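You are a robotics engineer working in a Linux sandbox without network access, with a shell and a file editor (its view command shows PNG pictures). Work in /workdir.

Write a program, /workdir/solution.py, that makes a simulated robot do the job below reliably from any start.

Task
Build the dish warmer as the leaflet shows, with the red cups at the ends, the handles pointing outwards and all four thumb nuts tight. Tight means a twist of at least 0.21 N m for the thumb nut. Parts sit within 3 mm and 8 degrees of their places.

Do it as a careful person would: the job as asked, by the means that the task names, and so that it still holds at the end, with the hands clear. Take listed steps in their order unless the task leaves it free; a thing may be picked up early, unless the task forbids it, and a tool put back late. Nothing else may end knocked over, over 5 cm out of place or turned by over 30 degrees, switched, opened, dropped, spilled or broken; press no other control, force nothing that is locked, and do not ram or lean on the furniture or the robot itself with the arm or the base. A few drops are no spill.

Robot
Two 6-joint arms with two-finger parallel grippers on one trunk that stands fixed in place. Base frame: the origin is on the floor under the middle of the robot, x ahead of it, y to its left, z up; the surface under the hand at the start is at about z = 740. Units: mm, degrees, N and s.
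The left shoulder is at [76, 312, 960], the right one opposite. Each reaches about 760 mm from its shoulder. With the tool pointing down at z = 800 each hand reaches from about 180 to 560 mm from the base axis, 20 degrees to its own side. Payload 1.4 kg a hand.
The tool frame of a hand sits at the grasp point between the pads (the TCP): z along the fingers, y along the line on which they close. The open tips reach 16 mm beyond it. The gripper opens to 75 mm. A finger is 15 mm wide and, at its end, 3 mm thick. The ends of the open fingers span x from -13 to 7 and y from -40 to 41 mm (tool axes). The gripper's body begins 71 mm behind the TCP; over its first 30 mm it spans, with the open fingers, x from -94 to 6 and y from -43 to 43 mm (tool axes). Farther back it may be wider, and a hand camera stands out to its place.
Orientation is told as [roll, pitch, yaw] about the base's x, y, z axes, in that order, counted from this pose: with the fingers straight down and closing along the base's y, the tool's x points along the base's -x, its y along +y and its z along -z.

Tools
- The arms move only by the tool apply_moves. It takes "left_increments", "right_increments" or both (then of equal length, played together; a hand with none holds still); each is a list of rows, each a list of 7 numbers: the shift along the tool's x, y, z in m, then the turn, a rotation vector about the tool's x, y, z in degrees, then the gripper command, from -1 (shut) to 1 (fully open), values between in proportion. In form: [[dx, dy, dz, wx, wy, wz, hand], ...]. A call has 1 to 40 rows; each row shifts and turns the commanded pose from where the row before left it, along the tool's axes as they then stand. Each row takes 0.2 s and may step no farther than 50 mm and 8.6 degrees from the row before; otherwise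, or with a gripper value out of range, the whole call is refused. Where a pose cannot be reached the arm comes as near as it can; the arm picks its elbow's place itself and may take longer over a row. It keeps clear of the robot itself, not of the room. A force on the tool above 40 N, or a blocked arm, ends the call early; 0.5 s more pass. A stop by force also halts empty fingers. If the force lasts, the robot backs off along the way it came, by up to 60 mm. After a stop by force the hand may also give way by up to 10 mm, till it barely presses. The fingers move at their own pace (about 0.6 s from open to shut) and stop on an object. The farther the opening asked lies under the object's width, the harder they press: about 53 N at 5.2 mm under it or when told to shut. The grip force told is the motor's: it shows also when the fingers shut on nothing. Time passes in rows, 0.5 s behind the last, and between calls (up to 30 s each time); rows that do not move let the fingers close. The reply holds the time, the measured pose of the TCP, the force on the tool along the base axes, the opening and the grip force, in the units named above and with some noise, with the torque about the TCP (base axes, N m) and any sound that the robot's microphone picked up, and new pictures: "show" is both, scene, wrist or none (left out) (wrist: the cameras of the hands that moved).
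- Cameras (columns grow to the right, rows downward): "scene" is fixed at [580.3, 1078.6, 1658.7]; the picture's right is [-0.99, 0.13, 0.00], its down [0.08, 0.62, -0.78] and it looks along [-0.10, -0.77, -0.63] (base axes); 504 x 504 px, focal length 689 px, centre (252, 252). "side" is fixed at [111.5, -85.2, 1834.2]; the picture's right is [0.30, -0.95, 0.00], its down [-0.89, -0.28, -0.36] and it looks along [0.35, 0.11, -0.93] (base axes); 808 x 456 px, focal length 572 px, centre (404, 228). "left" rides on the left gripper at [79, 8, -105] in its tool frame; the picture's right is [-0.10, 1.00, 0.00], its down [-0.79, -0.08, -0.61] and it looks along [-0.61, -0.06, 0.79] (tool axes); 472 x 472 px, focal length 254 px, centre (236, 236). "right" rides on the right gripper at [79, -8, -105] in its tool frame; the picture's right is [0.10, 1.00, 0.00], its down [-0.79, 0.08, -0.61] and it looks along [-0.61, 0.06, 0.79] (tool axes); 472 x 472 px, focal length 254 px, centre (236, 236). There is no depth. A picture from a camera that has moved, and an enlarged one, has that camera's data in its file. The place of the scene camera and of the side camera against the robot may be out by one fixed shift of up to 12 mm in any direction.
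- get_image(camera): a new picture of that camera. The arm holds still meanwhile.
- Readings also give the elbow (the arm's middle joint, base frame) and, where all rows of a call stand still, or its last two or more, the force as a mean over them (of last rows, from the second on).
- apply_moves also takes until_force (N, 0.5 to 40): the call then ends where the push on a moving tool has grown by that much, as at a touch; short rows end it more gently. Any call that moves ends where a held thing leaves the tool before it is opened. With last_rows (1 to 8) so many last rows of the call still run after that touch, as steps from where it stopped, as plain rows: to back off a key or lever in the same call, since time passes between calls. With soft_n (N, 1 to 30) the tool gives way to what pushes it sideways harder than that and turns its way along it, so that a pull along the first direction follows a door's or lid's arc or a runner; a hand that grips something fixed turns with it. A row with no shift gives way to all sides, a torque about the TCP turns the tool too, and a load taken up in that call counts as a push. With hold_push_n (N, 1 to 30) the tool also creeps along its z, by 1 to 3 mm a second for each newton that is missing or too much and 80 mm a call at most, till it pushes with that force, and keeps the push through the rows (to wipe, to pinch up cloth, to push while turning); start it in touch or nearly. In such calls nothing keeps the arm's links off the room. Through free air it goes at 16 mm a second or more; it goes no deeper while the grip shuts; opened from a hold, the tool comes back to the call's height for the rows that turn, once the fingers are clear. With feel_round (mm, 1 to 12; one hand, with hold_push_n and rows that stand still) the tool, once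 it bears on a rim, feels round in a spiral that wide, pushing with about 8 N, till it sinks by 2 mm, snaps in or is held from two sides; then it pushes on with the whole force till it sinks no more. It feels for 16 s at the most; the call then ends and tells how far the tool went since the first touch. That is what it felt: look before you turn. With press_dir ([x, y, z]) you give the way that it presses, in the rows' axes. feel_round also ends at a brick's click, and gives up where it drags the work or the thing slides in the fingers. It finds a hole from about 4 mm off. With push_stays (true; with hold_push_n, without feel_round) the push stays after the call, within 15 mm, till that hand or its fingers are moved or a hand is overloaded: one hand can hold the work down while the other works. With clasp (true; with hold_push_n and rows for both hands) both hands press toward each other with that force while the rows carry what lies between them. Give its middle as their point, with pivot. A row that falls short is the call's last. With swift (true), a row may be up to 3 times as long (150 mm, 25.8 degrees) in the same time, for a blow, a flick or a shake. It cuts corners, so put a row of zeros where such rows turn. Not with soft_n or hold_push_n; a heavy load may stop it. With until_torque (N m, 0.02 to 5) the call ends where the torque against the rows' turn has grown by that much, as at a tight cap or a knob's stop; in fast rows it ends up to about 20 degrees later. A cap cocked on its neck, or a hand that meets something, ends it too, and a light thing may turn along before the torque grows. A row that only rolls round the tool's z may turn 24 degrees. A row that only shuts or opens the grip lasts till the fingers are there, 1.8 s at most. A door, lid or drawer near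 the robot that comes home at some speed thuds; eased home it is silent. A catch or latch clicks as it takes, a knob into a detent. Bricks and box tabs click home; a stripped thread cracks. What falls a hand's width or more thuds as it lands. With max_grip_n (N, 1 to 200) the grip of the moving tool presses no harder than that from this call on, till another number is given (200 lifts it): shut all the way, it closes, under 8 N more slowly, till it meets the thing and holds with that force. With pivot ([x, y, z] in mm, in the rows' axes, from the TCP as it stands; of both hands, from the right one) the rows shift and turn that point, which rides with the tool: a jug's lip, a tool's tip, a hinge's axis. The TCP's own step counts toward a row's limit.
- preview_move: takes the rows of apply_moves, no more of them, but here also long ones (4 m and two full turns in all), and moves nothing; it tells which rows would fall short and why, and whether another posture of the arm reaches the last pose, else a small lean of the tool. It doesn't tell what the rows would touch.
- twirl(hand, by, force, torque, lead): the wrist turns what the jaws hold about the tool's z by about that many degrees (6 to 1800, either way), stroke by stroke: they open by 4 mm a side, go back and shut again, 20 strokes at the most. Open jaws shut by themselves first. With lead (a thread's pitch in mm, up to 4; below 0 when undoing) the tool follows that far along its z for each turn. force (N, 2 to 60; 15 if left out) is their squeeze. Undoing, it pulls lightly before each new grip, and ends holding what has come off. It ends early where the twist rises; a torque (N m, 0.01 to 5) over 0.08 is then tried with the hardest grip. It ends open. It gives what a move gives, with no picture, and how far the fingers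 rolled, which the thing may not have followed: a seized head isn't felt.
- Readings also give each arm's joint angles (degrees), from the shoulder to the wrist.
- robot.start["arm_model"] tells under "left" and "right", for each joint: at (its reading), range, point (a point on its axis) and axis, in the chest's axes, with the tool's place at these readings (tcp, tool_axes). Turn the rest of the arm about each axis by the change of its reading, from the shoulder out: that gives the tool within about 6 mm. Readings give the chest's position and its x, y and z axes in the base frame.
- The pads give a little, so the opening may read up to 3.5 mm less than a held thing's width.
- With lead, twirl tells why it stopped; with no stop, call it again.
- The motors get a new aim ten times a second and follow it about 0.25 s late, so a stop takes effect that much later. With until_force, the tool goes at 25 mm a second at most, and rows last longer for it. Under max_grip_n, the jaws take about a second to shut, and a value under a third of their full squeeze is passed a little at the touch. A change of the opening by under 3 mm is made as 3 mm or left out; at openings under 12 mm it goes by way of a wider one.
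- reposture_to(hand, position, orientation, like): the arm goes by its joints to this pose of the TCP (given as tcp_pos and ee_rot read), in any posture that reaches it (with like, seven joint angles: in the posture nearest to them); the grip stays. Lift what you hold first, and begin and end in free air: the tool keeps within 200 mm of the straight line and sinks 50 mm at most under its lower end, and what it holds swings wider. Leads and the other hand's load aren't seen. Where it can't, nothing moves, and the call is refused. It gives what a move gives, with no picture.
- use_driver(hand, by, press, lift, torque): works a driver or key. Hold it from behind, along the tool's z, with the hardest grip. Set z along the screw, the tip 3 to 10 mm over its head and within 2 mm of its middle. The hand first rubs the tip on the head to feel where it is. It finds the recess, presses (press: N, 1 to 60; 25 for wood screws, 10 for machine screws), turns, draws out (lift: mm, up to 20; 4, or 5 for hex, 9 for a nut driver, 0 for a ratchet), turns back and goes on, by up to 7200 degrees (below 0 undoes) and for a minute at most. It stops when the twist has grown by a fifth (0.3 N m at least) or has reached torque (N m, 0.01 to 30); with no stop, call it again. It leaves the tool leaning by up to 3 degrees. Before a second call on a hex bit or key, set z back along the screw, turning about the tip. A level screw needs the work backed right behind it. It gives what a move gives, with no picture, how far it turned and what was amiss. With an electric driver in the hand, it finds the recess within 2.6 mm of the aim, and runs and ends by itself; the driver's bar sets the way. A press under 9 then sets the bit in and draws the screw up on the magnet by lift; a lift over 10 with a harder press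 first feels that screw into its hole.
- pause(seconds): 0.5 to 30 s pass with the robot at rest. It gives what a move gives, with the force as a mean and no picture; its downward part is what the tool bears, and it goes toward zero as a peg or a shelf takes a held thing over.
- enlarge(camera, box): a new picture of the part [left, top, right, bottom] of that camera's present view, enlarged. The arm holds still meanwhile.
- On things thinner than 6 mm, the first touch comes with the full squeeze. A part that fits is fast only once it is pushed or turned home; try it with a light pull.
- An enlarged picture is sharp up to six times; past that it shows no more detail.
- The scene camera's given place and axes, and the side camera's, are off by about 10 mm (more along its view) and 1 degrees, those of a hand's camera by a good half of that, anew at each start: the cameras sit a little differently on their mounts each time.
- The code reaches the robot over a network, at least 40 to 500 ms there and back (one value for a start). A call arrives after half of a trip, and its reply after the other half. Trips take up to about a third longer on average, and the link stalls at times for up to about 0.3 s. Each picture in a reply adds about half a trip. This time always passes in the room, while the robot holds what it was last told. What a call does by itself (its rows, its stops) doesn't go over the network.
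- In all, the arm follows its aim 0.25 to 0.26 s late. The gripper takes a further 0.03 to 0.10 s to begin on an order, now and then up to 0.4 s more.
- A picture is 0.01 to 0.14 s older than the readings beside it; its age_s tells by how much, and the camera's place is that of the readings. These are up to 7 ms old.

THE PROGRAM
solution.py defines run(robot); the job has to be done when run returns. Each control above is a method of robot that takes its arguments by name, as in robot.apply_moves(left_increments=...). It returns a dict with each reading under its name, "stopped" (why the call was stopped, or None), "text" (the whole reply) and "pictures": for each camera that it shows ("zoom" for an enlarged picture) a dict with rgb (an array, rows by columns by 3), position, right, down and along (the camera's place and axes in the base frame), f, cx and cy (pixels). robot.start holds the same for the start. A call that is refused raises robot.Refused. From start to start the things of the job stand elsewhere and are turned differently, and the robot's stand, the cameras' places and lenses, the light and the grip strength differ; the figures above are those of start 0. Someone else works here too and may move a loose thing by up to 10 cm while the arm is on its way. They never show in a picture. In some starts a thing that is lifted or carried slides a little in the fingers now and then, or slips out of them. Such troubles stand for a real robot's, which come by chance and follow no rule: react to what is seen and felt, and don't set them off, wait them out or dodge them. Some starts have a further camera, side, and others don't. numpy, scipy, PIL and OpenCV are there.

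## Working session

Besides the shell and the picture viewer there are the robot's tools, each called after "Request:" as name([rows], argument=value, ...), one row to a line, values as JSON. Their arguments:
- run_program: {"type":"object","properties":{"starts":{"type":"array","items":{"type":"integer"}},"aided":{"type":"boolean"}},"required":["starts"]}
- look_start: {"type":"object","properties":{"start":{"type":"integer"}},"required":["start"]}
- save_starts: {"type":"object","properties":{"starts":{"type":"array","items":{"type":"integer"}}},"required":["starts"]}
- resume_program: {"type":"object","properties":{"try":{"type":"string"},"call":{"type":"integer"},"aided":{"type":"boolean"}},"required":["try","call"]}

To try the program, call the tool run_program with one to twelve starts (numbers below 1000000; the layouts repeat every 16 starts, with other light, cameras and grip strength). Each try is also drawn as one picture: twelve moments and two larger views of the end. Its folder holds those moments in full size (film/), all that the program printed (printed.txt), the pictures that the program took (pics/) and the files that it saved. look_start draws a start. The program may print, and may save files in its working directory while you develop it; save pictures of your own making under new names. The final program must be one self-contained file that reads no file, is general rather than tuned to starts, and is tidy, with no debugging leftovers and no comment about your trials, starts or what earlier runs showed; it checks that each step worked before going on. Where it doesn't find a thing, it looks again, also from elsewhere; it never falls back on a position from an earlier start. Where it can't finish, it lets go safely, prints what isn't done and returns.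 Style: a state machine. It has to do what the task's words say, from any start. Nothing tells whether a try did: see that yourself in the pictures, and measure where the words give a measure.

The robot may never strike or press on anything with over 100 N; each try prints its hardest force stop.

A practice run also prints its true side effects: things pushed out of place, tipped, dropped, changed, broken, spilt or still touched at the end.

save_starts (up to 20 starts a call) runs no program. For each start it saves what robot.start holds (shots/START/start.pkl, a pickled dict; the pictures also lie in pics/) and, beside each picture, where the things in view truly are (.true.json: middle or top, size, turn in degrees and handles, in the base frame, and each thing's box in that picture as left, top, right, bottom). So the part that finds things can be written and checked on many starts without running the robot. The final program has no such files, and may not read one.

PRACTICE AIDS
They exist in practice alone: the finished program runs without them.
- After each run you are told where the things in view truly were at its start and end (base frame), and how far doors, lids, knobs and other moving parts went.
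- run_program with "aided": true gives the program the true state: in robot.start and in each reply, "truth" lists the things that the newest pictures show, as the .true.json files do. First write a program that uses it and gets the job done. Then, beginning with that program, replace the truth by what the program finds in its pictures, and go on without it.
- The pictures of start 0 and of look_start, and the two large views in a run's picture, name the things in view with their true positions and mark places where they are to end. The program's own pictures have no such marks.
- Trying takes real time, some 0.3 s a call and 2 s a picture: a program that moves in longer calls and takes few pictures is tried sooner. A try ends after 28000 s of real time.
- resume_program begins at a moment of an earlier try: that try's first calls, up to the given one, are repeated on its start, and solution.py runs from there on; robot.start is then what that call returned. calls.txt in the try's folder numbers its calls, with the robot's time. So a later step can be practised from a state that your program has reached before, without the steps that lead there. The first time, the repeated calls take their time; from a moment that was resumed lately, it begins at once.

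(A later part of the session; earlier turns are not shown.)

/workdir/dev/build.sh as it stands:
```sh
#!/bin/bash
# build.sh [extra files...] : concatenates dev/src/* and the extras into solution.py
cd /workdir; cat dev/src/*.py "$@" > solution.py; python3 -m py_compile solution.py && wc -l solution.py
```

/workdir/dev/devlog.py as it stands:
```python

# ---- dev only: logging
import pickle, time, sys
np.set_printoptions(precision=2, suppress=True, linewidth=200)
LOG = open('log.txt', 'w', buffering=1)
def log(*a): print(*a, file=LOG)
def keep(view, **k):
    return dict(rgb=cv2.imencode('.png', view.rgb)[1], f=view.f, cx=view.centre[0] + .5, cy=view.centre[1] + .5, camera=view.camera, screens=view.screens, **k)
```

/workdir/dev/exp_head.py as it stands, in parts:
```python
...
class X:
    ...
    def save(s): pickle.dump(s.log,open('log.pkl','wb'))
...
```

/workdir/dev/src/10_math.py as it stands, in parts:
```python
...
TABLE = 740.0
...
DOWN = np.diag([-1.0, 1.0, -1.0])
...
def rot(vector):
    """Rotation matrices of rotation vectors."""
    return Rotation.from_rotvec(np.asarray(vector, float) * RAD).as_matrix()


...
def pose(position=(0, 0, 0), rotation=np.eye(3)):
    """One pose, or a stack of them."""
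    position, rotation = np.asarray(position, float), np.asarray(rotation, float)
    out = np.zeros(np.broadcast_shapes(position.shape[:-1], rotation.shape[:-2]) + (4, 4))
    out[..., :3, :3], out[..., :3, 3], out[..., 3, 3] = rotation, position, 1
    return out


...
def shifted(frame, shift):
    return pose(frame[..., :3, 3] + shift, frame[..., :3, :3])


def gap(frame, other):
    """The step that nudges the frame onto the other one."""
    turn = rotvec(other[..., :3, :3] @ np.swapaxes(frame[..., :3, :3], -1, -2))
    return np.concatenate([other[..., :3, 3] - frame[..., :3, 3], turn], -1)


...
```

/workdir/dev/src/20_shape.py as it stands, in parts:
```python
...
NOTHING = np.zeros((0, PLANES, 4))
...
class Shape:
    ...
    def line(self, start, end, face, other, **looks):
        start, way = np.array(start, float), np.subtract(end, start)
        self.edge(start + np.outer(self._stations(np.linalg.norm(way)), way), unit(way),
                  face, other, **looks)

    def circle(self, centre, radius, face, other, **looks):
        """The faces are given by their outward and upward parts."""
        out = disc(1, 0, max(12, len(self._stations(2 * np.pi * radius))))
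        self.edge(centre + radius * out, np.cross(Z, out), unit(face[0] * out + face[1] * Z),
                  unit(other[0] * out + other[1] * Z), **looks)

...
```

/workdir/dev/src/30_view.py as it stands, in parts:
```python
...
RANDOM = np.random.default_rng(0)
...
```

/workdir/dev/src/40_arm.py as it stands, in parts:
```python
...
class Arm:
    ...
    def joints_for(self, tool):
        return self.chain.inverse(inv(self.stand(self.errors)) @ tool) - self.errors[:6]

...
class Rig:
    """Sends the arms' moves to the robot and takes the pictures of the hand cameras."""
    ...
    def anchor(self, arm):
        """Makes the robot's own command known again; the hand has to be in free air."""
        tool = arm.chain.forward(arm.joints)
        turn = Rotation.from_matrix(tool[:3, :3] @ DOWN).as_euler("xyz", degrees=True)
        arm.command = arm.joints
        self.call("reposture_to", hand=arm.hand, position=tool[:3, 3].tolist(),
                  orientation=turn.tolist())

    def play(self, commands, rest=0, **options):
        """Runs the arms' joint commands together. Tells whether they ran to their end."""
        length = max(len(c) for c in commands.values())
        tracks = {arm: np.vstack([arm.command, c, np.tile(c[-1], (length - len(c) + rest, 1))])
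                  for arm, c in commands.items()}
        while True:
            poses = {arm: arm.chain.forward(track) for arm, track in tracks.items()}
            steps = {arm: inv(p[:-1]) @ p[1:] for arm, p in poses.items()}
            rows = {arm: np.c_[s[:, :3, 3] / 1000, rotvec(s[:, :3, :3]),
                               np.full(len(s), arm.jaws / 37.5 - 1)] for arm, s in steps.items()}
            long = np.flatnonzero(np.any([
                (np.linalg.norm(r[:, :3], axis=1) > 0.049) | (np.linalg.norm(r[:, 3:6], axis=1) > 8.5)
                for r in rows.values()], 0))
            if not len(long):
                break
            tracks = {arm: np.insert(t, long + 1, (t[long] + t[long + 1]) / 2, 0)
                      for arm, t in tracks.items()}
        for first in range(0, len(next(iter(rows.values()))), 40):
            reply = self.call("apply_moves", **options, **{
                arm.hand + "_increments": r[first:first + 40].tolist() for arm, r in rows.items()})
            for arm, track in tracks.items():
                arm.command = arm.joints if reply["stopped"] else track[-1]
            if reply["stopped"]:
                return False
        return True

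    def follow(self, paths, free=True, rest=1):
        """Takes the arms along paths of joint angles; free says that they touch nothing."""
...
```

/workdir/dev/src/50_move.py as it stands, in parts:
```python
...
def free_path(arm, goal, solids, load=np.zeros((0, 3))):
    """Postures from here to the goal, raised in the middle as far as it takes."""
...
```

Request:
run_program(starts=[0,3], aided=true)

```text
start 0: the program ran to its end; ended at 135 s after 96 calls; force stops 0; side effects: none; picture: runs/006_start0/film.png
truly, at the start (base frame, mm): warmer base middle [407.0, 44.0, 792.0], turned -9.0 degrees; top grid middle [653.0, 0.0, 746.0], turned -90.0 degrees; candle cup middle [464.0, 370.0, 758.0], turned -90.0 degrees; tea light middle [536.0, 440.0, 756.0], turned -90.0 degrees; candle cup middle [464.0, 440.0, 758.0], turned -90.0 degrees; tea light middle [569.0, 370.0, 756.0], turned -145.0 degrees; candle cup middle [415.0, 232.0, 754.0], turned -157.0 degrees; tea light middle [574.0, 285.0, 756.0], turned 91.0 degrees; candle cup middle [386.0, 304.0, 750.0], turned -173.0 degrees; tea light middle [536.0, 230.0, 756.0], turned -90.0 degrees; china pillar middle [584.0, 468.0, 775.0], turned -62.0 degrees; china pillar middle [663.0, 387.0, 749.0], turned -93.0 degrees; china pillar middle [644.0, 345.0, 767.0], turned 155.0 degrees; china pillar middle [656.0, 210.0, 749.0], turned -88.0 degrees; wooden handle middle [547.0, -238.0, 756.0], turned -88.0 degrees; wooden handle middle [561.0, -345.0, 756.0], turned 73.0 degrees
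truly, at the end (base frame, mm): warmer base middle [407.0, 44.0, 792.0], turned -9.0 degrees; top grid middle [653.0, 0.0, 746.0], turned -90.0 degrees; candle cup middle [464.0, 370.0, 758.0], turned -90.0 degrees; tea light middle [536.0, 440.0, 756.0], turned -90.0 degrees; candle cup middle [464.0, 440.0, 758.0], turned -90.0 degrees; tea light middle [569.0, 370.0, 756.0], turned -145.0 degrees; candle cup middle [415.0, 232.0, 754.0], turned -157.0 degrees; tea light middle [574.0, 285.0, 756.0], turned 91.0 degrees; candle cup middle [386.0, 304.0, 750.0], turned -173.0 degrees; tea light middle [536.0, 230.0, 756.0], turned -90.0 degrees; china pillar middle [584.0, 468.0, 775.0], turned -62.0 degrees; china pillar middle [663.0, 387.0, 749.0], turned -93.0 degrees; china pillar middle [644.0, 345.0, 767.0], turned 155.0 degrees; china pillar middle [656.0, 210.0, 749.0], turned -88.0 degrees; wooden handle middle [547.0, -238.0, 756.0], turned -88.0 degrees; wooden handle middle [561.0, -345.0, 756.0], turned 73.0 degrees

start 3: the program crashed; ended at 1 s after 2 calls; force stops 0; side effects: none; picture: runs/006_start3/film.png
truly, at the start (base frame, mm): warmer base middle [462.0, 48.0, 792.0], turned -106.0 degrees; top grid middle [656.0, 68.0, 746.0], turned -88.0 degrees; candle cup middle [363.0, 343.0, 750.0], turned 104.0 degrees; tea light middle [527.0, 522.0, 756.0], turned -84.0 degrees; candle cup middle [464.0, 490.0, 758.0], turned -90.0 degrees; tea light middle [536.0, 420.0, 756.0], turned -90.0 degrees; candle cup middle [436.0, 285.0, 758.0], turned -88.0 degrees; tea light middle [536.0, 350.0, 756.0], turned -90.0 degrees; candle cup middle [464.0, 350.0, 758.0], turned -90.0 degrees; tea light middle [644.0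, 370.0, 748.0], turned 81.0 degrees; china pillar middle [632.0, 532.0, 767.0], turned 92.0 degrees; china pillar middle [602.0, 455.0, 775.0], turned 103.0 degrees; china pillar middle [642.0, 281.0, 767.0], turned 85.0 degrees; china pillar middle [596.0, 374.0, 775.0], turned 115.0 degrees; wooden handle middle [558.0, -185.0, 756.0], turned -90.0 degrees; wooden handle middle [558.0, -278.0, 756.0], turned -90.0 degrees
truly, at the end (base frame, mm): warmer base middle [462.0, 48.0, 792.0], turned -106.0 degrees; top grid middle [656.0, 68.0, 746.0], turned -88.0 degrees; candle cup middle [363.0, 343.0, 750.0], turned 104.0 degrees; tea light middle [527.0, 522.0, 756.0], turned -84.0 degrees; candle cup middle [464.0, 490.0, 758.0], turned -90.0 degrees; tea light middle [536.0, 420.0, 756.0], turned -90.0 degrees; candle cup middle [436.0, 285.0, 758.0], turned -88.0 degrees; tea light middle [536.0, 350.0, 756.0], turned -90.0 degrees; candle cup middle [464.0, 350.0, 758.0], turned -90.0 degrees; tea light middle [644.0, 370.0, 748.0], turned 81.0 degrees; china pillar middle [632.0, 532.0, 767.0], turned 92.0 degrees; china pillar middle [602.0, 455.0, 775.0], turned 103.0 degrees; china pillar middle [642.0, 281.0, 767.0], turned 85.0 degrees; china pillar middle [596.0, 374.0, 775.0], turned 115.0 degrees; wooden handle middle [558.0, -185.0, 756.0], turned -90.0 degrees; wooden handle middle [558.0, -278.0, 756.0], turned -90.0 degrees
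Traceback (most recent call last):
  File "solution.py", line 891, in run
    go(arm, over(arm, 260, 430, 250, 10, 0))
    ~~^^^^^^^^^^^^^^^^^^^^^^^^^^^^^^^^^^^^^^
  File "solution.py", line 886, in go
    path = free_path(arm, q, solids); rig.follow({arm: path})
                                      ~~~~~~~~~~^^^^^^^^^^^^^
  File "solution.py", line 733, in follow
    done = self.play({arm: arm.commands(path) for arm, path in paths.items()}, rest)
  File "solution.py", line 722, in play
    reply = self.call("apply_moves", **options, **{
  File "solution.py", line 690, in call
    reply = getattr(self.robot, name)(**arguments)
Refused: 1.0026666666666664 is not a number from -1 to 1
```

```bash
cd /workdir; sed -i 's|np.full(len(s), arm.jaws / 37.5 - 1)\]|np.full(len(s), np.clip(arm.jaws / 37.5 - 1, -1, 1))]|' dev/src/40_arm.py; grep -v cpu runs/006_start0/log.txt | cut -c1-190; grep cpu runs/006_start0/log.txt | tr '\n' ' '; head -5 runs/006_start0/calls.txt | cut -c1-200
```

```text
anchor [ 0.03  0.   -0.    0.   -0.    0.03]
left 2 err [ 0.12 -0.23 -0.18  0.16 -0.2  -0.58] [ 0.4 -0.5  1.6] c [-0.06  0.12 -0.11 -0.08  0.1   0.3 ] b [0.4  1.19 1.08 0.93 0.71 1.37]
fingers 49.0 0.9725136929764325 [-7.89  2.79  9.45]
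fingers 30.1 0.9746927785088794 [-7.66  2.8   8.92]
anchor [0. 0. 0. 0. 0. 0.]
right 2 err [ 0.1  -0.15 -0.06 -0.04  0.12  0.3 ] [0.4 0.1 0.8] c [-0.05  0.08 -0.17  0.02 -0.06 -0.15] b [0.5  1.23 1.03 0.83 0.86 0.95]
fingers 49.0 0.9353124882249968 [  5.61   3.33 -15.84]
fingers 30.1 0.9614845137266299 [  5.66   3.31 -15.98]
left 8 err [ 0.22  0.35  0.06 -0.31 -0.01  0.79] [ 0.5 -2.2 -2. ] c [-0.23 -0.1  -0.14  0.16  0.11 -0.32] b [0.35 1.06 1.1  0.86 0.71 1.21]
viewpoints 748
  base sup 0.82 seen 0.71 f 517 [ 5.95 -6.01 -2.05 -1.14 -0.77 -0.21]
left 14 err [ 0.06 -0.41  0.45  0.13  0.54  0.02] [-1.85  2.1  -0.9 ] c [-0.27  0.21 -0.48  0.05 -0.33 -0.34] b [0.37 0.96 0.99 0.89 0.81 1.22]
  base sup 0.81 seen 0.76 f 351 [-9.1   1.77 -1.34 -0.21 -0.55  1.13]
left 12 err [-0.07  0.19 -0.58  0.02 -1.03 -0.04] [-0.98 -1.96 -1.49] c [-0.23  0.08 -0.1   0.04  0.3  -0.31] b [0.4  0.89 0.79 0.88 1.19 1.24]
  base sup 0.81 seen 0.71 f 400 [-11.96  -4.52  -2.5   -3.47  -1.36  -0.31]
left 9 err [-0.47 -0.22 -0.06  0.34  1.84 -0.13] [3.77 4.14 5.17] c [ 0.08  0.23 -0.05 -0.18 -0.5  -0.2 ] b [0.23 0.81 0.82 1.   0.99 1.26]
  base sup 0.82 seen 0.68 f 435 [ 0.73  2.77  8.55  1.63 -1.28 -0.04]
left 13 err [ 0.13  0.08 -0.31  0.37 -0.45  0.5 ] [-2.1  -0.92 -0.05] c [-0.03  0.16  0.18 -0.45 -0.18 -0.61] b [0.26 0.79 0.73 0.9  0.85 1.16]
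  base sup 0.82 seen 0.81 f 323 [-1.86  1.77  2.3  -0.22 -0.21 -0.03]
left 21 err [-0.02  1.09  0.26 -0.66  0.46 -0.38] [-1.21  0.51 -7.51] c [-0.01 -0.49  0.01 -0.02 -0.55 -0.3 ] b [0.26 1.14 0.64 0.67 0.95 1.24]
  base sup 0.82 seen 0.78 f 397 [-0.77  0.42  0.11  0.28 -0.11  0.25]
left 11 err [-0.02 -0.89 -0.07  0.13 -1.    0.02] [-1.95 -2.28  4.58] c [-0.    0.22  0.06 -0.13  0.02 -0.31] b [0.27 0.96 0.66 0.7  1.37 1.24]
  base sup 0.81 seen 0.80 f 387 [ 0.08 -3.01  0.13 -0.36 -0.33 -0.05]
left 8 err [ 0.43 -0.   -0.42  0.42  0.39 -0.1 ] [-0.   -0.83  1.09] c [-0.26  0.22  0.4  -0.46 -0.21 -0.23] b [0.43 0.96 0.74 0.78 1.52 1.26]
  base sup 0.82 seen 0.82 f 427 [ 0.48  1.19 -0.43  0.36  0.03  0.05]
left 14 err [-0.02  0.46  0.63 -0.44  0.41  0.25] [-0.98  0.7  -4.26] c [-0.24 -0.07 -0.01 -0.17 -0.51 -0.38] b [0.43 0.8  0.96 0.94 1.42 1.36]
right 8 err [ 0.43  0.24  0.14 -0.38 -0.41  0.03] [-0.2  3.8 -1.8] c [-0.32 -0.08 -0.26  0.32  0.26 -0.17] b [0.34 1.14 1.08 0.75 0.78 0.95]
viewpoints 719
  base sup 0.80 seen 0.67 f 496 [ 1.03 10.38  4.04  1.97  2.22 -0.3 ]
right 14 err [-0.33 -0.28 -0.07  0.73  0.53 -0.06] [-0.05 -4.2   0.4 ] c [-0.06  0.13 -0.2  -0.26 -0.16 -0.13] b [0.41 1.07 1.1  0.9  0.88 0.93]
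  base sup 0.77 seen 0.72 f 378 [ 1.24  1.84 -1.18 -0.4   0.91  1.15]
right 5 err [ 0.05 -0.68  0.17  0.64 -1.12 -0.34] [-2.2   0.54 -1.37] c [-0.1   0.67 -0.34 -0.77  0.44  0.08] b [0.4  0.93 1.06 1.03 1.28 1.05]
  base sup 0.78 seen 0.75 f 361 [-0.24 -2.4  -2.21 -0.24  0.38 -0.02]
right 6 err [-0.01  0.26  0.14 -1.36  0.2   0.4 ] [ 0.23  2.22 -2.17] c [-0.09  0.5  -0.42 -0.16  0.28 -0.23] b [0.4  0.83 1.11 1.42 1.24 0.97]
  base sup 0.80 seen 0.83 f 436 [ 0.39  0.82  3.83  0.54 -0.32  0.31]
right 35 err [-0.1   0.33 -0.3  -0.23  0.35 -0.51] [ 2.4  -0.74 -0.06] c [-0.02  0.26 -0.19  0.02  0.02  0.17] b [0.37 0.91 1.19 1.36 1.33 1.07]
  base sup 0.79 seen 0.77 f 425 [ 2.2  -1.9   1.38 -0.11 -0.28 -0.06]
right 11 err [ 0.53 -0.21 -0.14  0.22  0.03  0.7 ] [-3.57  1.93  2.2 ] c [-0.34  0.39 -0.11 -0.12  0.01 -0.39] b [0.17 0.99 1.14 1.28 1.32 0.93]
  base sup 0.80 seen 0.83 f 382 [ 0.71  0.28 -0.54  0.39  0.02 -0.19]
right 5 err [-0.13  0.43  0.12  0.15 -0.34 -0.22] [-0.76 -1.17 -3.98] c [-0.27  0.14 -0.18 -0.21  0.2  -0.21] b [0.12 1.18 1.08 1.34 1.18 0.98]
  base sup 0.80 seen 0.84 f 336 [ 0.4  -2.54 -1.04 -0.02  0.16 -0.38]
right 12 err [-0.28 -0.17  0.2  -0.05  0.81  0.21] [ 0.42 -3.33 -1.76] c [-0.05  0.25 -0.31 -0.17 -0.45 -0.38] b [0.06 1.23 1.15 1.36 1.34 0.94]
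  base sup 0.79 seen 0.78 f 370 [-0.32  0.18  1.06  0.23  0.11 -0.14]
right 15 err [ 0.08 -0.08  0.3   0.15  0.01 -0.12] [-1.5   1.08 -0.68] c [-0.11  0.31 -0.53 -0.29 -0.45 -0.31] b [0.07 1.21 1.06 1.33 1.34 0.88]
base [401.87  50.64 740.  ] -7.791092705108187 {'name': 'warmer base', 'centre': [407.0, 44.0, 792.0], 'size': [330.0, 130.0, 105.0], 'yaw': -9.0, 'tilt': 0, 'foot_top_z': [740.0, 845.0]}
rms 0.8150052431874445 2.7912053776020875
[-1.04  0.17  0.29  2.58 -0.28 -2.7   0.57 -0.61 -4.08  0.33 -0.75  0.13  8.68 -2.1  -8.03  0.17 -0.59  0.24]
room 21.03475216112288
left 6 err [ 0.29  0.1  -0.14 -0.02  0.08 -0.08] [ 0.45 -1.46  0.22] c [-0.4  -0.12  0.1  -0.16 -0.58 -0.34] b [0.29 0.85 0.94 0.93 1.4  1.39]
room 14.476077502996716
left 5 err [-0.53 -0.01  0.02  0.05 -0.6  -0.13] [-0.79  1.3  -0.03] c [-0.05 -0.12  0.09 -0.19 -0.25 -0.25] b [0.12 0.85 0.94 0.91 1.13 1.35]
room 1.8333347382393441
left 3 err [-0.07  0.36 -0.2   0.21 -0.32 -0.31] [ 0.27 -0.34 -0.73] c [-0.01 -0.32  0.19 -0.36 -0.06 -0.07] b [0.15 1.   1.04 0.87 1.27 1.48]
[0, 0, -60] 0 [-0.11  0.59 -1.78  0.21  0.21  0.61]
[0, 0, -60] 1 [ 0.65 -1.2   0.14 -0.62 -0.13 -0.63]
[2, 0, 0] 0 [-0.73  0.54  0.27  0.43 -0.08  0.52]
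[2, 0, 0] 1 [ 0.39  0.75 -0.2   0.2   0.01  0.01]
[0, 2, 0] 0 [ 0.28 -0.58  1.08  0.19 -0.09 -0.19]
[0, 2, 0] 1 [ 0.69 -0.49 -0.82 -0.01 -0.1  -0.2 ]
[-1, -1, 0] 0 [ 0.29 -0.37  0.19  0.2   0.01  0.01]
[-1, -1, 0] 1 [ 0.19 -0.01  0.17 -0.   -0.1  -0.  ]
[0, 0, -3] 0 [-0.79 -0.11 -0.38 -0.01  0.2   0.1 ]
[0, 0, -3] 1 [-0.29 -0.57  0.18  0.1   0.   -0.1 ]
[0.5, 0.5, 0] 0 [-0.59 -0.6   0.18 -0.01 -0.    0.  ]
[0.5, 0.5, 0] 1 [ 1.08  0.41  0.36  0.1  -0.2   0.  ]
pause [ 1.48  0.61  0.57  0.1  -0.2   0.  ]
left 4 err [-0.01 -0.16 -0.04 -0.24  0.19  0.17] [0.68 0.95 0.66] c [-0.13 -0.22 -0.01  0.08 -0.25 -0.22] b [0.21 1.1  0.96 0.72 0.79 0.98]
[ 1.67  0.25  0.44 -0.95  2.46 -0.12 -0.57  0.61 -0.97 -0.04 -0.92  0.2  -5.46 -3.81 15.7  -0.2  -0.01 -0.14]
room 18.230337594618035
right 6 err [-0.29  0.54 -0.5  -0.58 -0.25 -0.62] [ 4.81 -0.6   0.15] c [ 0.05  0.01 -0.25  0.02 -0.25  0.03] b [0.21 0.97 0.84 1.06 1.39 1.17]
room 11.665468694216642
right 5 err [-0.15  0.03  0.13  0.13 -0.59  0.16] [-0.68  1.26 -0.8 ] c [ 0.15 -0.01 -0.36 -0.07  0.07 -0.08] b [0.16 0.96 0.87 1.01 1.12 1.22]
room -0.981235806514249
right 3 err [ 0.1   0.06 -0.21  0.12  0.1  -0.39] [ 0.29 -0.13  0.61] c [ 0.09 -0.04 -0.24 -0.16  0.02  0.15] b [0.12 0.98 0.96 0.99 1.08 1.38]
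[0, 0, -60] 0 [ 0.85 -0.35 -2.63 -0.09 -0.02 -0.61]
[0, 0, -60] 1 [ 0.53  0.34 -0.35  0.19  0.03  0.61]
[2, 0, 0] 0 [-0.36 -0.32  1.38 -0.18 -0.04 -0.91]
[2, 0, 0] 1 [ 0.43  0.2   0.77  0.11 -0.21 -0.29]
[0, 2, 0] 0 [-0.66 -1.93 -0.13 -0.09  0.08 -0.51]
[0, 2, 0] 1 [ 0.12  0.61 -0.64  0.1   0.09  0.21]
[-1, -1, 0] 0 [ 0.44 -0.22 -0.02 -0.1   0.09  0.09]
[-1, -1, 0] 1 [ 0.62  0.28  0.36  0.1  -0.11 -0.09]
[0, 0, -3] 0 [-1.06  0.53  0.06 -0.11  0.39  0.19]
[0, 0, -3] 1 [-0.08  0.96  0.94  0.1  -0.02 -0.19]
[0.5, 0.5, 0] 0 [-1.15 -0.15 -0.73 -0.1   0.19  0.09]
[0.5, 0.5, 0] 1 [-0.37  0.17 -0.26  0.1   0.19 -0.1 ]
pause [ 0.03  0.08 -0.05  0.1   0.19 -0.1 ]
right 3 err [-0.17 -0.37 -0.28  0.    0.18 -0.07] [ 0.14 -1.58  2.5 ] c [ 0.3   0.14 -0.06 -0.08 -0.1  -0.06] b [0.21 1.08 0.98 0.71 0.55 0.57]
  cpu 0.14   cpu 0.14   cpu 0.16   cpu 0.15   cpu 0.14   cpu 0.16   cpu 0.15   cpu 0.14   cpu 0.18   cpu 0.22   cpu 0.22   cpu 0.23   cpu 0.22   cpu 0.18   cpu 0.17   cpu 0.17 1 0.8 s reposture_to
2 2.2 s apply_moves
3 3.4 s apply_moves
4 3.5 s enlarge
5 4.7 s apply_moves
```

```bash
cd /workdir; cat > dev/x2.py <<'E'
def run(robot):
    rig = Rig(robot); arms = list(rig.arms.values()); D = []
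    def over(arm, x, y, z, yaw, tilt): return arm.joints_for(pose([x, y * arm.side, TABLE + z], rot(yaw * arm.side * Z) @ rot(-tilt * Y) @ DOWN))
    def rec(tag, r=None):
        r = rig.last
        D.append((tag, r['time'], [a.command.copy() for a in arms], [a.joints.copy() for a in arms], [r[a.hand + '_joint angles'] for a in arms]))
    oc = rig.call
    def call(n, **k):
        rig.last = oc(n, **k); return rig.last
    rig.call = call
    for arm in arms: rig.anchor(arm)
    for P in ((260, 400, 100, 0, 10), (430, 420, 130, 20, 25)):
        q = {a: over(a, *P) for a in arms}
        rig.follow({a: free_path(a, q[a], NOTHING) for a in arms}, rest=3)
        for d in np.r_[-2, np.arange(-1.5, 2.01, .25), np.arange(1.5, -2.01, -.25)]:
            rig.play({a: (q[a] + d)[None] for a in arms}); rec('ramp')
        for d in (1.0, 2.5, 0, -.5, -2.5):
            rig.play({a: (q[a] + d)[None] for a in arms}); rec('step')
            for s in (.5, .5, 1, 3): rig.call('pause', seconds=s); rec('wait')
    pickle.dump(D, open('out.pkl', 'wb'))
E
dev/build.sh dev/devlog.py dev/x2.py
```

```text
899 solution.py
```

Request:
run_program(starts=[3])

```text
start 3: the program ran to its end; ended at 144 s after 116 calls; force stops 0; side effects: none; picture: runs/007_start3/film.png
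truly, at the start (base frame, mm): warmer base middle [462.0, 48.0, 792.0], turned -106.0 degrees; top grid middle [656.0, 68.0, 746.0], turned -88.0 degrees; candle cup middle [363.0, 343.0, 750.0], turned 104.0 degrees; tea light middle [527.0, 522.0, 756.0], turned -84.0 degrees; candle cup middle [464.0, 490.0, 758.0], turned -90.0 degrees; tea light middle [536.0, 420.0, 756.0], turned -90.0 degrees; candle cup middle [436.0, 285.0, 758.0], turned -88.0 degrees; tea light middle [536.0, 350.0, 756.0], turned -90.0 degrees; candle cup middle [464.0, 350.0, 758.0], turned -90.0 degrees; tea light middle [644.0, 370.0, 748.0], turned 81.0 degrees; china pillar middle [632.0, 532.0, 767.0], turned 92.0 degrees; china pillar middle [602.0, 455.0, 775.0], turned 103.0 degrees; china pillar middle [642.0, 281.0, 767.0], turned 85.0 degrees; china pillar middle [596.0, 374.0, 775.0], turned 115.0 degrees; wooden handle middle [558.0, -185.0, 756.0], turned -90.0 degrees; wooden handle middle [558.0, -278.0, 756.0], turned -90.0 degrees
truly, at the end (base frame, mm): warmer base middle [462.0, 48.0, 792.0], turned -106.0 degrees; top grid middle [656.0, 68.0, 746.0], turned -88.0 degrees; candle cup middle [363.0, 343.0, 750.0], turned 104.0 degrees; tea light middle [527.0, 522.0, 756.0], turned -84.0 degrees; candle cup middle [464.0, 490.0, 758.0], turned -90.0 degrees; tea light middle [536.0, 420.0, 756.0], turned -90.0 degrees; candle cup middle [436.0, 285.0, 758.0], turned -88.0 degrees; tea light middle [536.0, 350.0, 756.0], turned -90.0 degrees; candle cup middle [464.0, 350.0, 758.0], turned -90.0 degrees; tea light middle [644.0, 370.0, 748.0], turned 81.0 degrees; china pillar middle [632.0, 532.0, 767.0], turned 92.0 degrees; china pillar middle [602.0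, 455.0, 775.0], turned 103.0 degrees; china pillar middle [642.0, 281.0, 767.0], turned 85.0 degrees; china pillar middle [596.0, 374.0, 775.0], turned 115.0 degrees; wooden handle middle [558.0, -185.0, 756.0], turned -90.0 degrees; wooden handle middle [558.0, -278.0, 756.0], turned -90.0 degrees
```

```bash
cd /workdir; cat > /tmp/a.py <<'E'
import pickle,numpy as np,glob,cv2
from PIL import Image
np.set_printoptions(precision=2,suppress=True,linewidth=170)
D=pickle.load(open(sorted(glob.glob('runs/*_start3/out.pkl'))[-1],'rb')); n=len(D)//2
im=np.full((4*230,6*260,3),255,np.uint8)
for p in range(2):
  d=D[p*n:(p+1)*n]
  for a in range(2):
    c=np.array([x[2][a] for x in d]); q=np.array([x[3][a] for x in d]); c0=c[0]+2; r=[x[0]=='ramp' for x in d]
    for j in range(6):
        ox,oy=130+260*j,115+230*(2*p+a); cv2.line(im,(ox-110,oy+110),(ox+110,oy-110),(200,200,200)); 
        for g in range(-2,3): cv2.line(im,(ox+g*50,oy-110),(ox+g*50,oy+110),(230,230,230)); cv2.line(im,(ox-110,oy+g*50),(ox+110,oy+g*50),(230,230,230))
        P=np.c_[ox+50*(c[r,j]-c0[j]),oy-50*(q[r,j]-c0[j])].astype(np.int32); cv2.polylines(im,[P],False,(0,0,255))
        for x in P: cv2.circle(im,tuple(x),2,(255,0,0),-1)
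    if a==0:
        print(c0)
        for x,cc,qq in zip(d,c,q):
            if x[0]!='ramp': print(x[0],round(x[1],1),(cc-c0)[0].round(2),qq-c0)
Image.fromarray(im).save('/tmp/v.png')
E
python3 /tmp/a.py
```

```text
[-24.97  -1.14 138.5   33.56  85.79 -24.63]
step 32.0 1.0 [ 0.51  0.6  -0.03 -0.03  0.25 -0.03]
wait 33.2 1.0 [0.48 0.63 0.04 0.1  0.49 0.12]
wait 34.3 1.0 [0.53 0.67 0.03 0.15 0.54 0.17]
wait 36.0 1.0 [0.55 0.66 0.07 0.13 0.54 0.18]
wait 39.6 1.0 [0.53 0.67 0.08 0.23 0.49 0.16]
step 40.4 2.5 [2.02 1.56 1.7  1.64 1.76 1.45]
wait 41.6 2.5 [2.02 1.82 1.66 1.93 2.1  1.63]
wait 42.7 2.5 [2.03 1.81 1.7  1.9  2.1  1.65]
wait 44.3 2.5 [2.03 1.76 1.75 1.9  2.1  1.65]
wait 48.0 2.5 [2.09 1.84 1.76 1.89 2.14 1.7 ]
step 48.8 0.0 [0.36 0.74 0.85 1.34 1.05 0.88]
wait 49.9 0.0 [0.29 0.6  0.61 1.32 0.49 0.52]
wait 51.1 0.0 [0.28 0.63 0.55 1.34 0.49 0.52]
wait 52.7 0.0 [0.32 0.54 0.61 1.24 0.54 0.56]
wait 56.3 0.0 [0.22 0.62 0.47 1.22 0.49 0.47]
step 57.2 -0.5 [0.2  0.53 0.38 0.68 0.37 0.39]
wait 58.3 -0.5 [0.18 0.46 0.4  0.46 0.23 0.28]
wait 59.5 -0.5 [0.24 0.46 0.38 0.44 0.33 0.35]
wait 61.1 -0.5 [0.22 0.49 0.3  0.5  0.33 0.32]
wait 64.7 -0.5 [-0.    0.41  0.23  0.48  0.21  0.12]
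step 65.6 -2.5 [-1.97 -1.65 -1.8  -1.1  -1.23 -1.3 ]
wait 66.7 -2.5 [-2.09 -1.73 -1.79 -1.45 -1.98 -1.94]
wait 67.8 -2.5 [-2.13 -1.8  -1.75 -1.51 -2.04 -1.97]
wait 69.5 -2.5 [-2.09 -1.79 -1.78 -1.54 -1.94 -1.92]
wait 73.1 -2.5 [-2.12 -1.87 -1.8  -1.52 -1.99 -1.94]
[-17.77  17.25 111.34  26.43  90.94   2.02]
step 103.0 1.0 [ 0.85 -0.28  0.33 -0.34  0.28  0.13]
wait 104.2 1.0 [ 0.82 -0.13  0.44 -0.19  0.57  0.39]
wait 105.3 1.0 [ 0.81 -0.15  0.52 -0.25  0.57  0.38]
wait 106.9 1.0 [ 0.81 -0.09  0.5  -0.18  0.52  0.28]
wait 110.6 1.0 [ 0.86 -0.04  0.5  -0.14  0.54  0.33]
step 111.4 2.5 [2.36 1.39 1.6  1.53 1.76 1.72]
wait 112.5 2.5 [2.37 1.39 1.68 1.66 2.02 1.92]
wait 113.7 2.5 [2.38 1.43 1.63 1.77 2.01 1.93]
wait 115.3 2.5 [2.38 1.41 1.71 1.71 2.02 1.94]
wait 119.0 2.5 [2.37 1.43 1.78 1.73 2.01 1.93]
step 120.0 0.0 [0.08 1.05 1.12 1.36 0.6  0.87]
wait 121.1 0.0 [0.09 1.07 1.02 1.44 0.49 0.6 ]
wait 122.3 0.0 [0.09 1.02 1.06 1.35 0.49 0.6 ]
wait 123.9 0.0 [0.06 1.04 1.   1.38 0.48 0.57]
wait 127.5 0.0 [0.06 0.96 1.01 1.26 0.49 0.57]
step 128.4 -0.5 [0.01 0.82 0.48 1.02 0.42 0.51]
wait 129.5 -0.5 [-0.03  0.86  0.33  1.04  0.41  0.47]
wait 130.7 -0.5 [-0.03  0.81  0.37  0.95  0.41  0.47]
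wait 132.3 -0.5 [-0.05  0.85  0.24  1.04  0.4   0.45]
wait 135.9 -0.5 [-0.1   0.74  0.25  0.93  0.39  0.4 ]
step 136.8 -2.5 [-2.26 -1.39 -1.57 -0.87 -1.42 -1.61]
wait 137.9 -2.5 [-2.28 -1.5  -1.68 -1.24 -1.67 -1.72]
wait 139.1 -2.5 [-2.27 -1.55 -1.63 -1.34 -1.67 -1.71]
wait 140.7 -2.5 [-2.27 -1.53 -1.73 -1.26 -1.67 -1.71]
wait 144.3 -2.5 [-2.31 -1.62 -1.7  -1.41 -1.68 -1.74]
```

View /tmp/v.png

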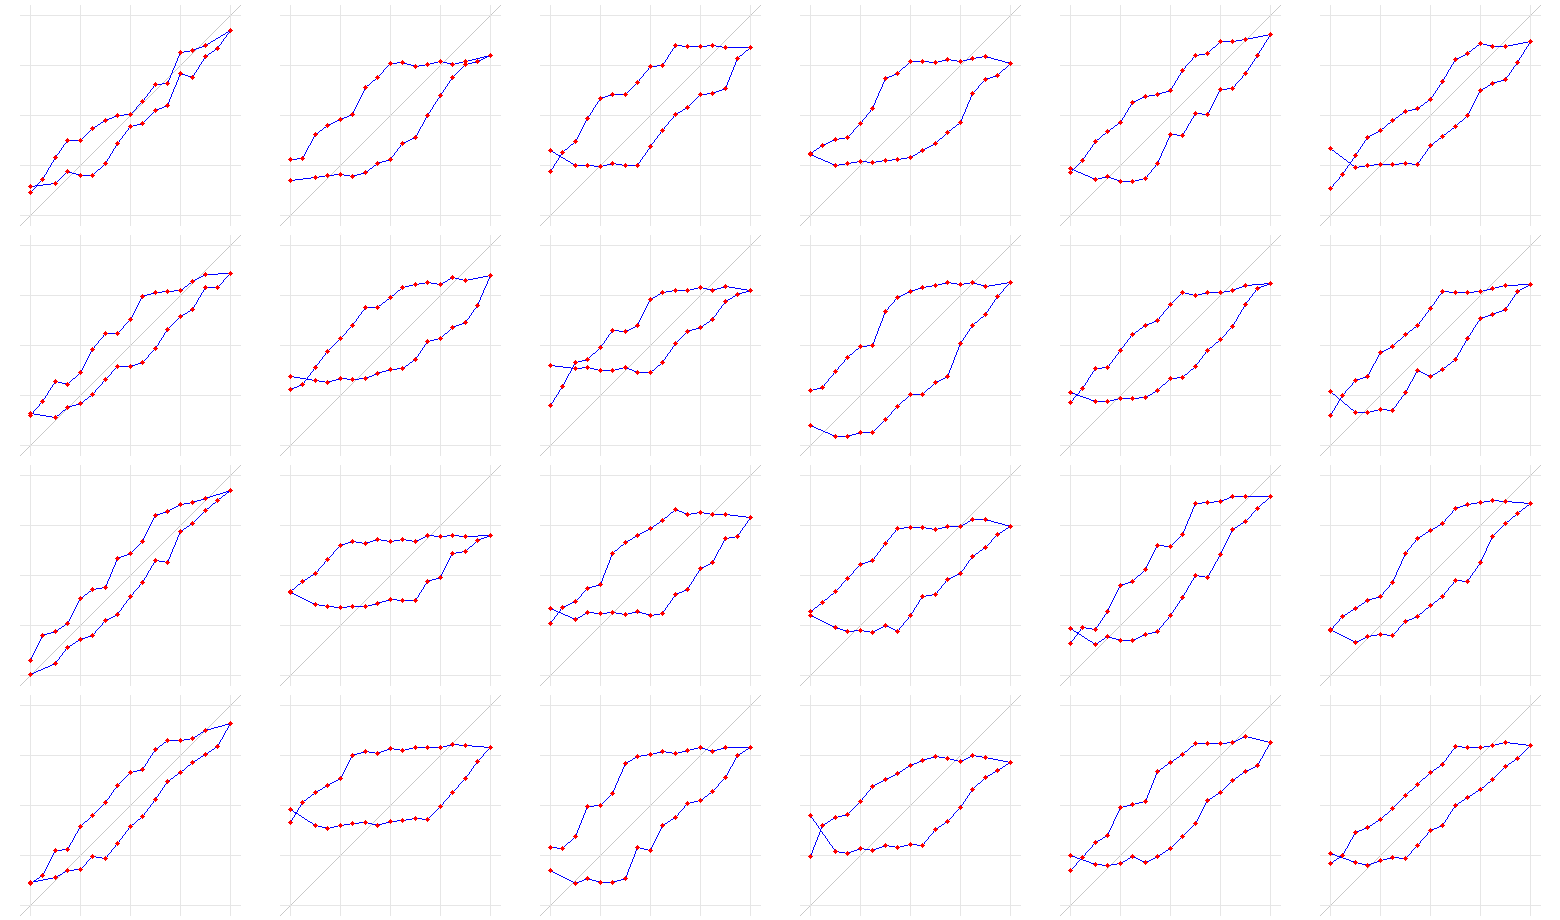

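```bash
cd /workdir; cat > dev/x2.py <<'E'
def run(robot):
    rig = Rig(robot); arms = list(rig.arms.values()); D = []
    def over(arm, x, y, z, yaw, tilt): return arm.joints_for(pose([x, y * arm.side, TABLE + z], rot(yaw * arm.side * Z) @ rot(-tilt * Y) @ DOWN))
    for arm in arms: rig.anchor(arm)
    q = {a: over(a, 330, 400, 100, 0, 10) for a in arms}
    rig.follow({a: free_path(a, q[a], NOTHING) for a in arms}, rest=3)
    T0 = {a: a.tool for a in arms}
    B = np.array([.3, .95, .8, .95, .55, .6])
    for name, seq in (('lead', None), ('d1', [2, -2, 2, -2, 1.5, -1.5, 1, -1, 0]), ('d2', [2, 2, -2, -2, 1.6, 1.6, -1.3, -1.3, 1, 1, 0]), ('d3', [3, -3, 3, -3, 2.5, -2.5, 2, -2, 1.5, -1.5, 1, -1, 0])):
        E = []; C = {a: np.zeros(6) for a in arms}
        for k in range(10):
            T = {a: shifted(T0[a], RANDOM.normal(size=3) * 2) for a in arms}; e = []
            for it in range(3):
                if seq is None: rig.follow({a: a.line(T[a], 12) for a in arms}, rest=3)
                else:
                    rig.play({a: a.joints_for(T[a]) + C[a] + np.outer(seq, B) for a in arms}, rest=1)
                    for a in arms: C[a] += .6 * (a.joints_for(T[a]) - a.joints)
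                e.append([np.r_[gap(T[a], a.tool)[:3], a.joints - a.joints_for(T[a])] for a in arms])
            E.append(e)
        log(name); log(np.sqrt(np.mean(np.square(E)[1:], (0, 2))))
        if seq is None: log([a.friction.state.T for a in arms])
E
dev/build.sh dev/devlog.py dev/x2.py
```

```text
900 solution.py
```

Request:
run_program(starts=[3])

```text
start 3: the program ran to its end; ended at 414 s after 123 calls; force stops 0; side effects: none; picture: runs/008_start3/film.png
truly, at the start (base frame, mm): warmer base middle [462.0, 48.0, 792.0], turned -106.0 degrees; top grid middle [656.0, 68.0, 746.0], turned -88.0 degrees; candle cup middle [363.0, 343.0, 750.0], turned 104.0 degrees; tea light middle [527.0, 522.0, 756.0], turned -84.0 degrees; candle cup middle [464.0, 490.0, 758.0], turned -90.0 degrees; tea light middle [536.0, 420.0, 756.0], turned -90.0 degrees; candle cup middle [436.0, 285.0, 758.0], turned -88.0 degrees; tea light middle [536.0, 350.0, 756.0], turned -90.0 degrees; candle cup middle [464.0, 350.0, 758.0], turned -90.0 degrees; tea light middle [644.0, 370.0, 748.0], turned 81.0 degrees; china pillar middle [632.0, 532.0, 767.0], turned 92.0 degrees; china pillar middle [602.0, 455.0, 775.0], turned 103.0 degrees; china pillar middle [642.0, 281.0, 767.0], turned 85.0 degrees; china pillar middle [596.0, 374.0, 775.0], turned 115.0 degrees; wooden handle middle [558.0, -185.0, 756.0], turned -90.0 degrees; wooden handle middle [558.0, -278.0, 756.0], turned -90.0 degrees
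truly, at the end (base frame, mm): warmer base middle [462.0, 48.0, 792.0], turned -106.0 degrees; top grid middle [656.0, 68.0, 746.0], turned -88.0 degrees; candle cup middle [363.0, 343.0, 750.0], turned 104.0 degrees; tea light middle [527.0, 522.0, 756.0], turned -84.0 degrees; candle cup middle [464.0, 490.0, 758.0], turned -90.0 degrees; tea light middle [536.0, 420.0, 756.0], turned -90.0 degrees; candle cup middle [436.0, 285.0, 758.0], turned -88.0 degrees; tea light middle [536.0, 350.0, 756.0], turned -90.0 degrees; candle cup middle [464.0, 350.0, 758.0], turned -90.0 degrees; tea light middle [644.0, 370.0, 748.0], turned 81.0 degrees; china pillar middle [632.0, 532.0, 767.0], turned 92.0 degrees; china pillar middle [602.0, 455.0, 775.0], turned 103.0 degrees; china pillar middle [642.0, 281.0, 767.0], turned 85.0 degrees; china pillar middle [596.0, 374.0, 775.0], turned 115.0 degrees; wooden handle middle [558.0, -185.0, 756.0], turned -90.0 degrees; wooden handle middle [558.0, -278.0, 756.0], turned -90.0 degrees
```

```bash
cd /workdir; cat runs/008_start3/log.txt
```

```text
lead
[[1.15 0.82 1.04 0.14 0.16 0.25 0.25 0.1  0.14]
 [1.09 0.75 0.66 0.14 0.14 0.23 0.18 0.11 0.14]
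 [0.92 0.76 0.72 0.1  0.11 0.19 0.12 0.08 0.12]]
[array([[ 0.03, -0.13, -0.13, -0.07, -0.03, -0.13],
       [ 0.27,  0.98,  0.93,  0.76,  0.28,  0.68]]), array([[-0.11, -0.41, -0.12, -0.04,  0.36,  0.04],
       [ 0.4 ,  1.11,  0.86,  0.75,  0.39,  0.59]])]
d1
[[0.85 0.79 0.97 0.16 0.23 0.24 0.23 0.07 0.18]
 [0.95 0.56 0.84 0.1  0.22 0.24 0.19 0.07 0.13]
 [0.93 0.7  0.83 0.11 0.21 0.26 0.16 0.07 0.13]]
d2
[[1.15 0.89 0.99 0.17 0.21 0.21 0.22 0.06 0.24]
 [1.3  0.8  1.23 0.1  0.29 0.38 0.3  0.06 0.15]
 [1.49 0.79 1.3  0.14 0.3  0.36 0.25 0.08 0.21]]
d3
[[1.26 0.6  0.71 0.14 0.25 0.31 0.2  0.08 0.19]
 [0.88 0.56 0.88 0.11 0.21 0.23 0.19 0.1  0.14]
 [0.97 0.68 0.95 0.13 0.19 0.15 0.23 0.1  0.18]]
```

```bash
cd /workdir; cat > dev/x2.py <<'E'
def run(robot):
    rig = Rig(robot); arms = list(rig.arms.values()); D = []
    def over(arm, x, y, z, yaw, tilt): return arm.joints_for(pose([x, y * arm.side, TABLE + z], rot(yaw * arm.side * Z) @ rot(-tilt * Y) @ DOWN))
    for arm in arms: rig.anchor(arm)
    q = {a: over(a, 330, 400, 100, 0, 10) for a in arms}
    rig.follow({a: free_path(a, q[a], NOTHING) for a in arms}, rest=3)
    a = arms[0]
    for k in range(6):
        rig.play({a: (q[a] - 3)[None] for a in arms}, rest=2); rig.play({a: (q[a] + 1)[None] for a in arms}, rest=5)
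        log(*[a.joints - q[a] for a in arms])
    for d in np.arange(1.1, 4.5, .1):
        rig.play({a: (q[a] + d)[None] for a in arms}, rest=1); D.append([a.joints - q[a] - d for a in arms])
    for d in np.arange(4.5, 30, .73):
        rig.play({a: (q[a] + d * np.array([1, -1, -1, 1, 1, 1]))[None] for a in arms}, rest=3); D.append([a.joints - a.command for a in arms])
    pickle.dump(D, open('out.pkl', 'wb'))
E
dev/build.sh dev/devlog.py dev/x2.py
```

```text
894 solution.py
```

Request:
run_program(starts=[3])

```text
start 3: the program ran to its end; ended at 112 s after 84 calls; force stops 0; side effects: none; picture: runs/009_start3/film.png
truly, at the start (base frame, mm): warmer base middle [462.0, 48.0, 792.0], turned -106.0 degrees; top grid middle [656.0, 68.0, 746.0], turned -88.0 degrees; candle cup middle [363.0, 343.0, 750.0], turned 104.0 degrees; tea light middle [527.0, 522.0, 756.0], turned -84.0 degrees; candle cup middle [464.0, 490.0, 758.0], turned -90.0 degrees; tea light middle [536.0, 420.0, 756.0], turned -90.0 degrees; candle cup middle [436.0, 285.0, 758.0], turned -88.0 degrees; tea light middle [536.0, 350.0, 756.0], turned -90.0 degrees; candle cup middle [464.0, 350.0, 758.0], turned -90.0 degrees; tea light middle [644.0, 370.0, 748.0], turned 81.0 degrees; china pillar middle [632.0, 532.0, 767.0], turned 92.0 degrees; china pillar middle [602.0, 455.0, 775.0], turned 103.0 degrees; china pillar middle [642.0, 281.0, 767.0], turned 85.0 degrees; china pillar middle [596.0, 374.0, 775.0], turned 115.0 degrees; wooden handle middle [558.0, -185.0, 756.0], turned -90.0 degrees; wooden handle middle [558.0, -278.0, 756.0], turned -90.0 degrees
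truly, at the end (base frame, mm): warmer base middle [462.0, 48.0, 792.0], turned -106.0 degrees; top grid middle [656.0, 68.0, 746.0], turned -88.0 degrees; candle cup middle [363.0, 343.0, 750.0], turned 104.0 degrees; tea light middle [527.0, 522.0, 756.0], turned -84.0 degrees; candle cup middle [464.0, 490.0, 758.0], turned -90.0 degrees; tea light middle [536.0, 420.0, 756.0], turned -90.0 degrees; candle cup middle [436.0, 285.0, 758.0], turned -88.0 degrees; tea light middle [536.0, 350.0, 756.0], turned -90.0 degrees; candle cup middle [464.0, 350.0, 758.0], turned -90.0 degrees; tea light middle [644.0, 370.0, 748.0], turned 81.0 degrees; china pillar middle [632.0, 532.0, 767.0], turned 92.0 degrees; china pillar middle [602.0, 455.0, 775.0], turned 103.0 degrees; china pillar middle [642.0, 281.0, 767.0], turned 85.0 degrees; china pillar middle [596.0, 374.0, 775.0], turned 115.0 degrees; wooden handle middle [558.0, -185.0, 756.0], turned -90.0 degrees; wooden handle middle [558.0, -278.0, 756.0], turned -90.0 degrees
```

```bash
cd /workdir; cat runs/009_start3/log.txt; cat > /tmp/a.py <<'E'
import pickle,numpy as np,glob,cv2
from PIL import Image
D=np.array(pickle.load(open('runs/009_start3/out.pkl','rb')))
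im=np.full((6*150,1440,3),255,np.uint8)
for a in range(2):
  for j in range(6):
    oy=75+150*j; cv2.line(im,(0,oy),(1440,oy),(200,200,200))
    for sl in(slice(0,34),slice(35,None)):
        y=D[sl,a,j]; x=np.arange(len(D))[sl]; P=np.c_[10+720*a+10*x,oy-150*(y-y.mean())].astype(np.int32); cv2.polylines(im,[P],False,(0,0,255))
        cv2.putText(im,'%.2f'%y.mean(),(P[0,0],oy-50),0,.5,(0,0,0))
        for p in P: cv2.circle(im,tuple(p),2,(255,0,0),-1)
Image.fromarray(im).save('/tmp/v.png')
E
python3 /tmp/a.py
```

```text
[0.82 0.1  1.19 0.15 0.44 0.24] [ 0.6   0.21  1.09 -0.37  0.39  0.35]
[ 0.87  0.07  1.   -0.32  0.63  0.32] [0.79 0.45 0.32 0.03 0.46 0.44]
[0.93 0.24 0.49 0.27 0.52 0.37] [0.86 0.37 0.45 0.11 0.4  0.4 ]
[0.75 0.21 0.27 0.54 0.41 0.29] [ 0.53  0.59  0.65 -0.37  0.25  0.27]
[0.67 0.35 0.42 0.16 0.38 0.31] [ 0.66  0.11  0.88 -0.02  0.26  0.1 ]
[0.94 0.27 0.42 0.33 0.44 0.48] [0.61 0.09 0.42 0.49 0.19 0.25]
```

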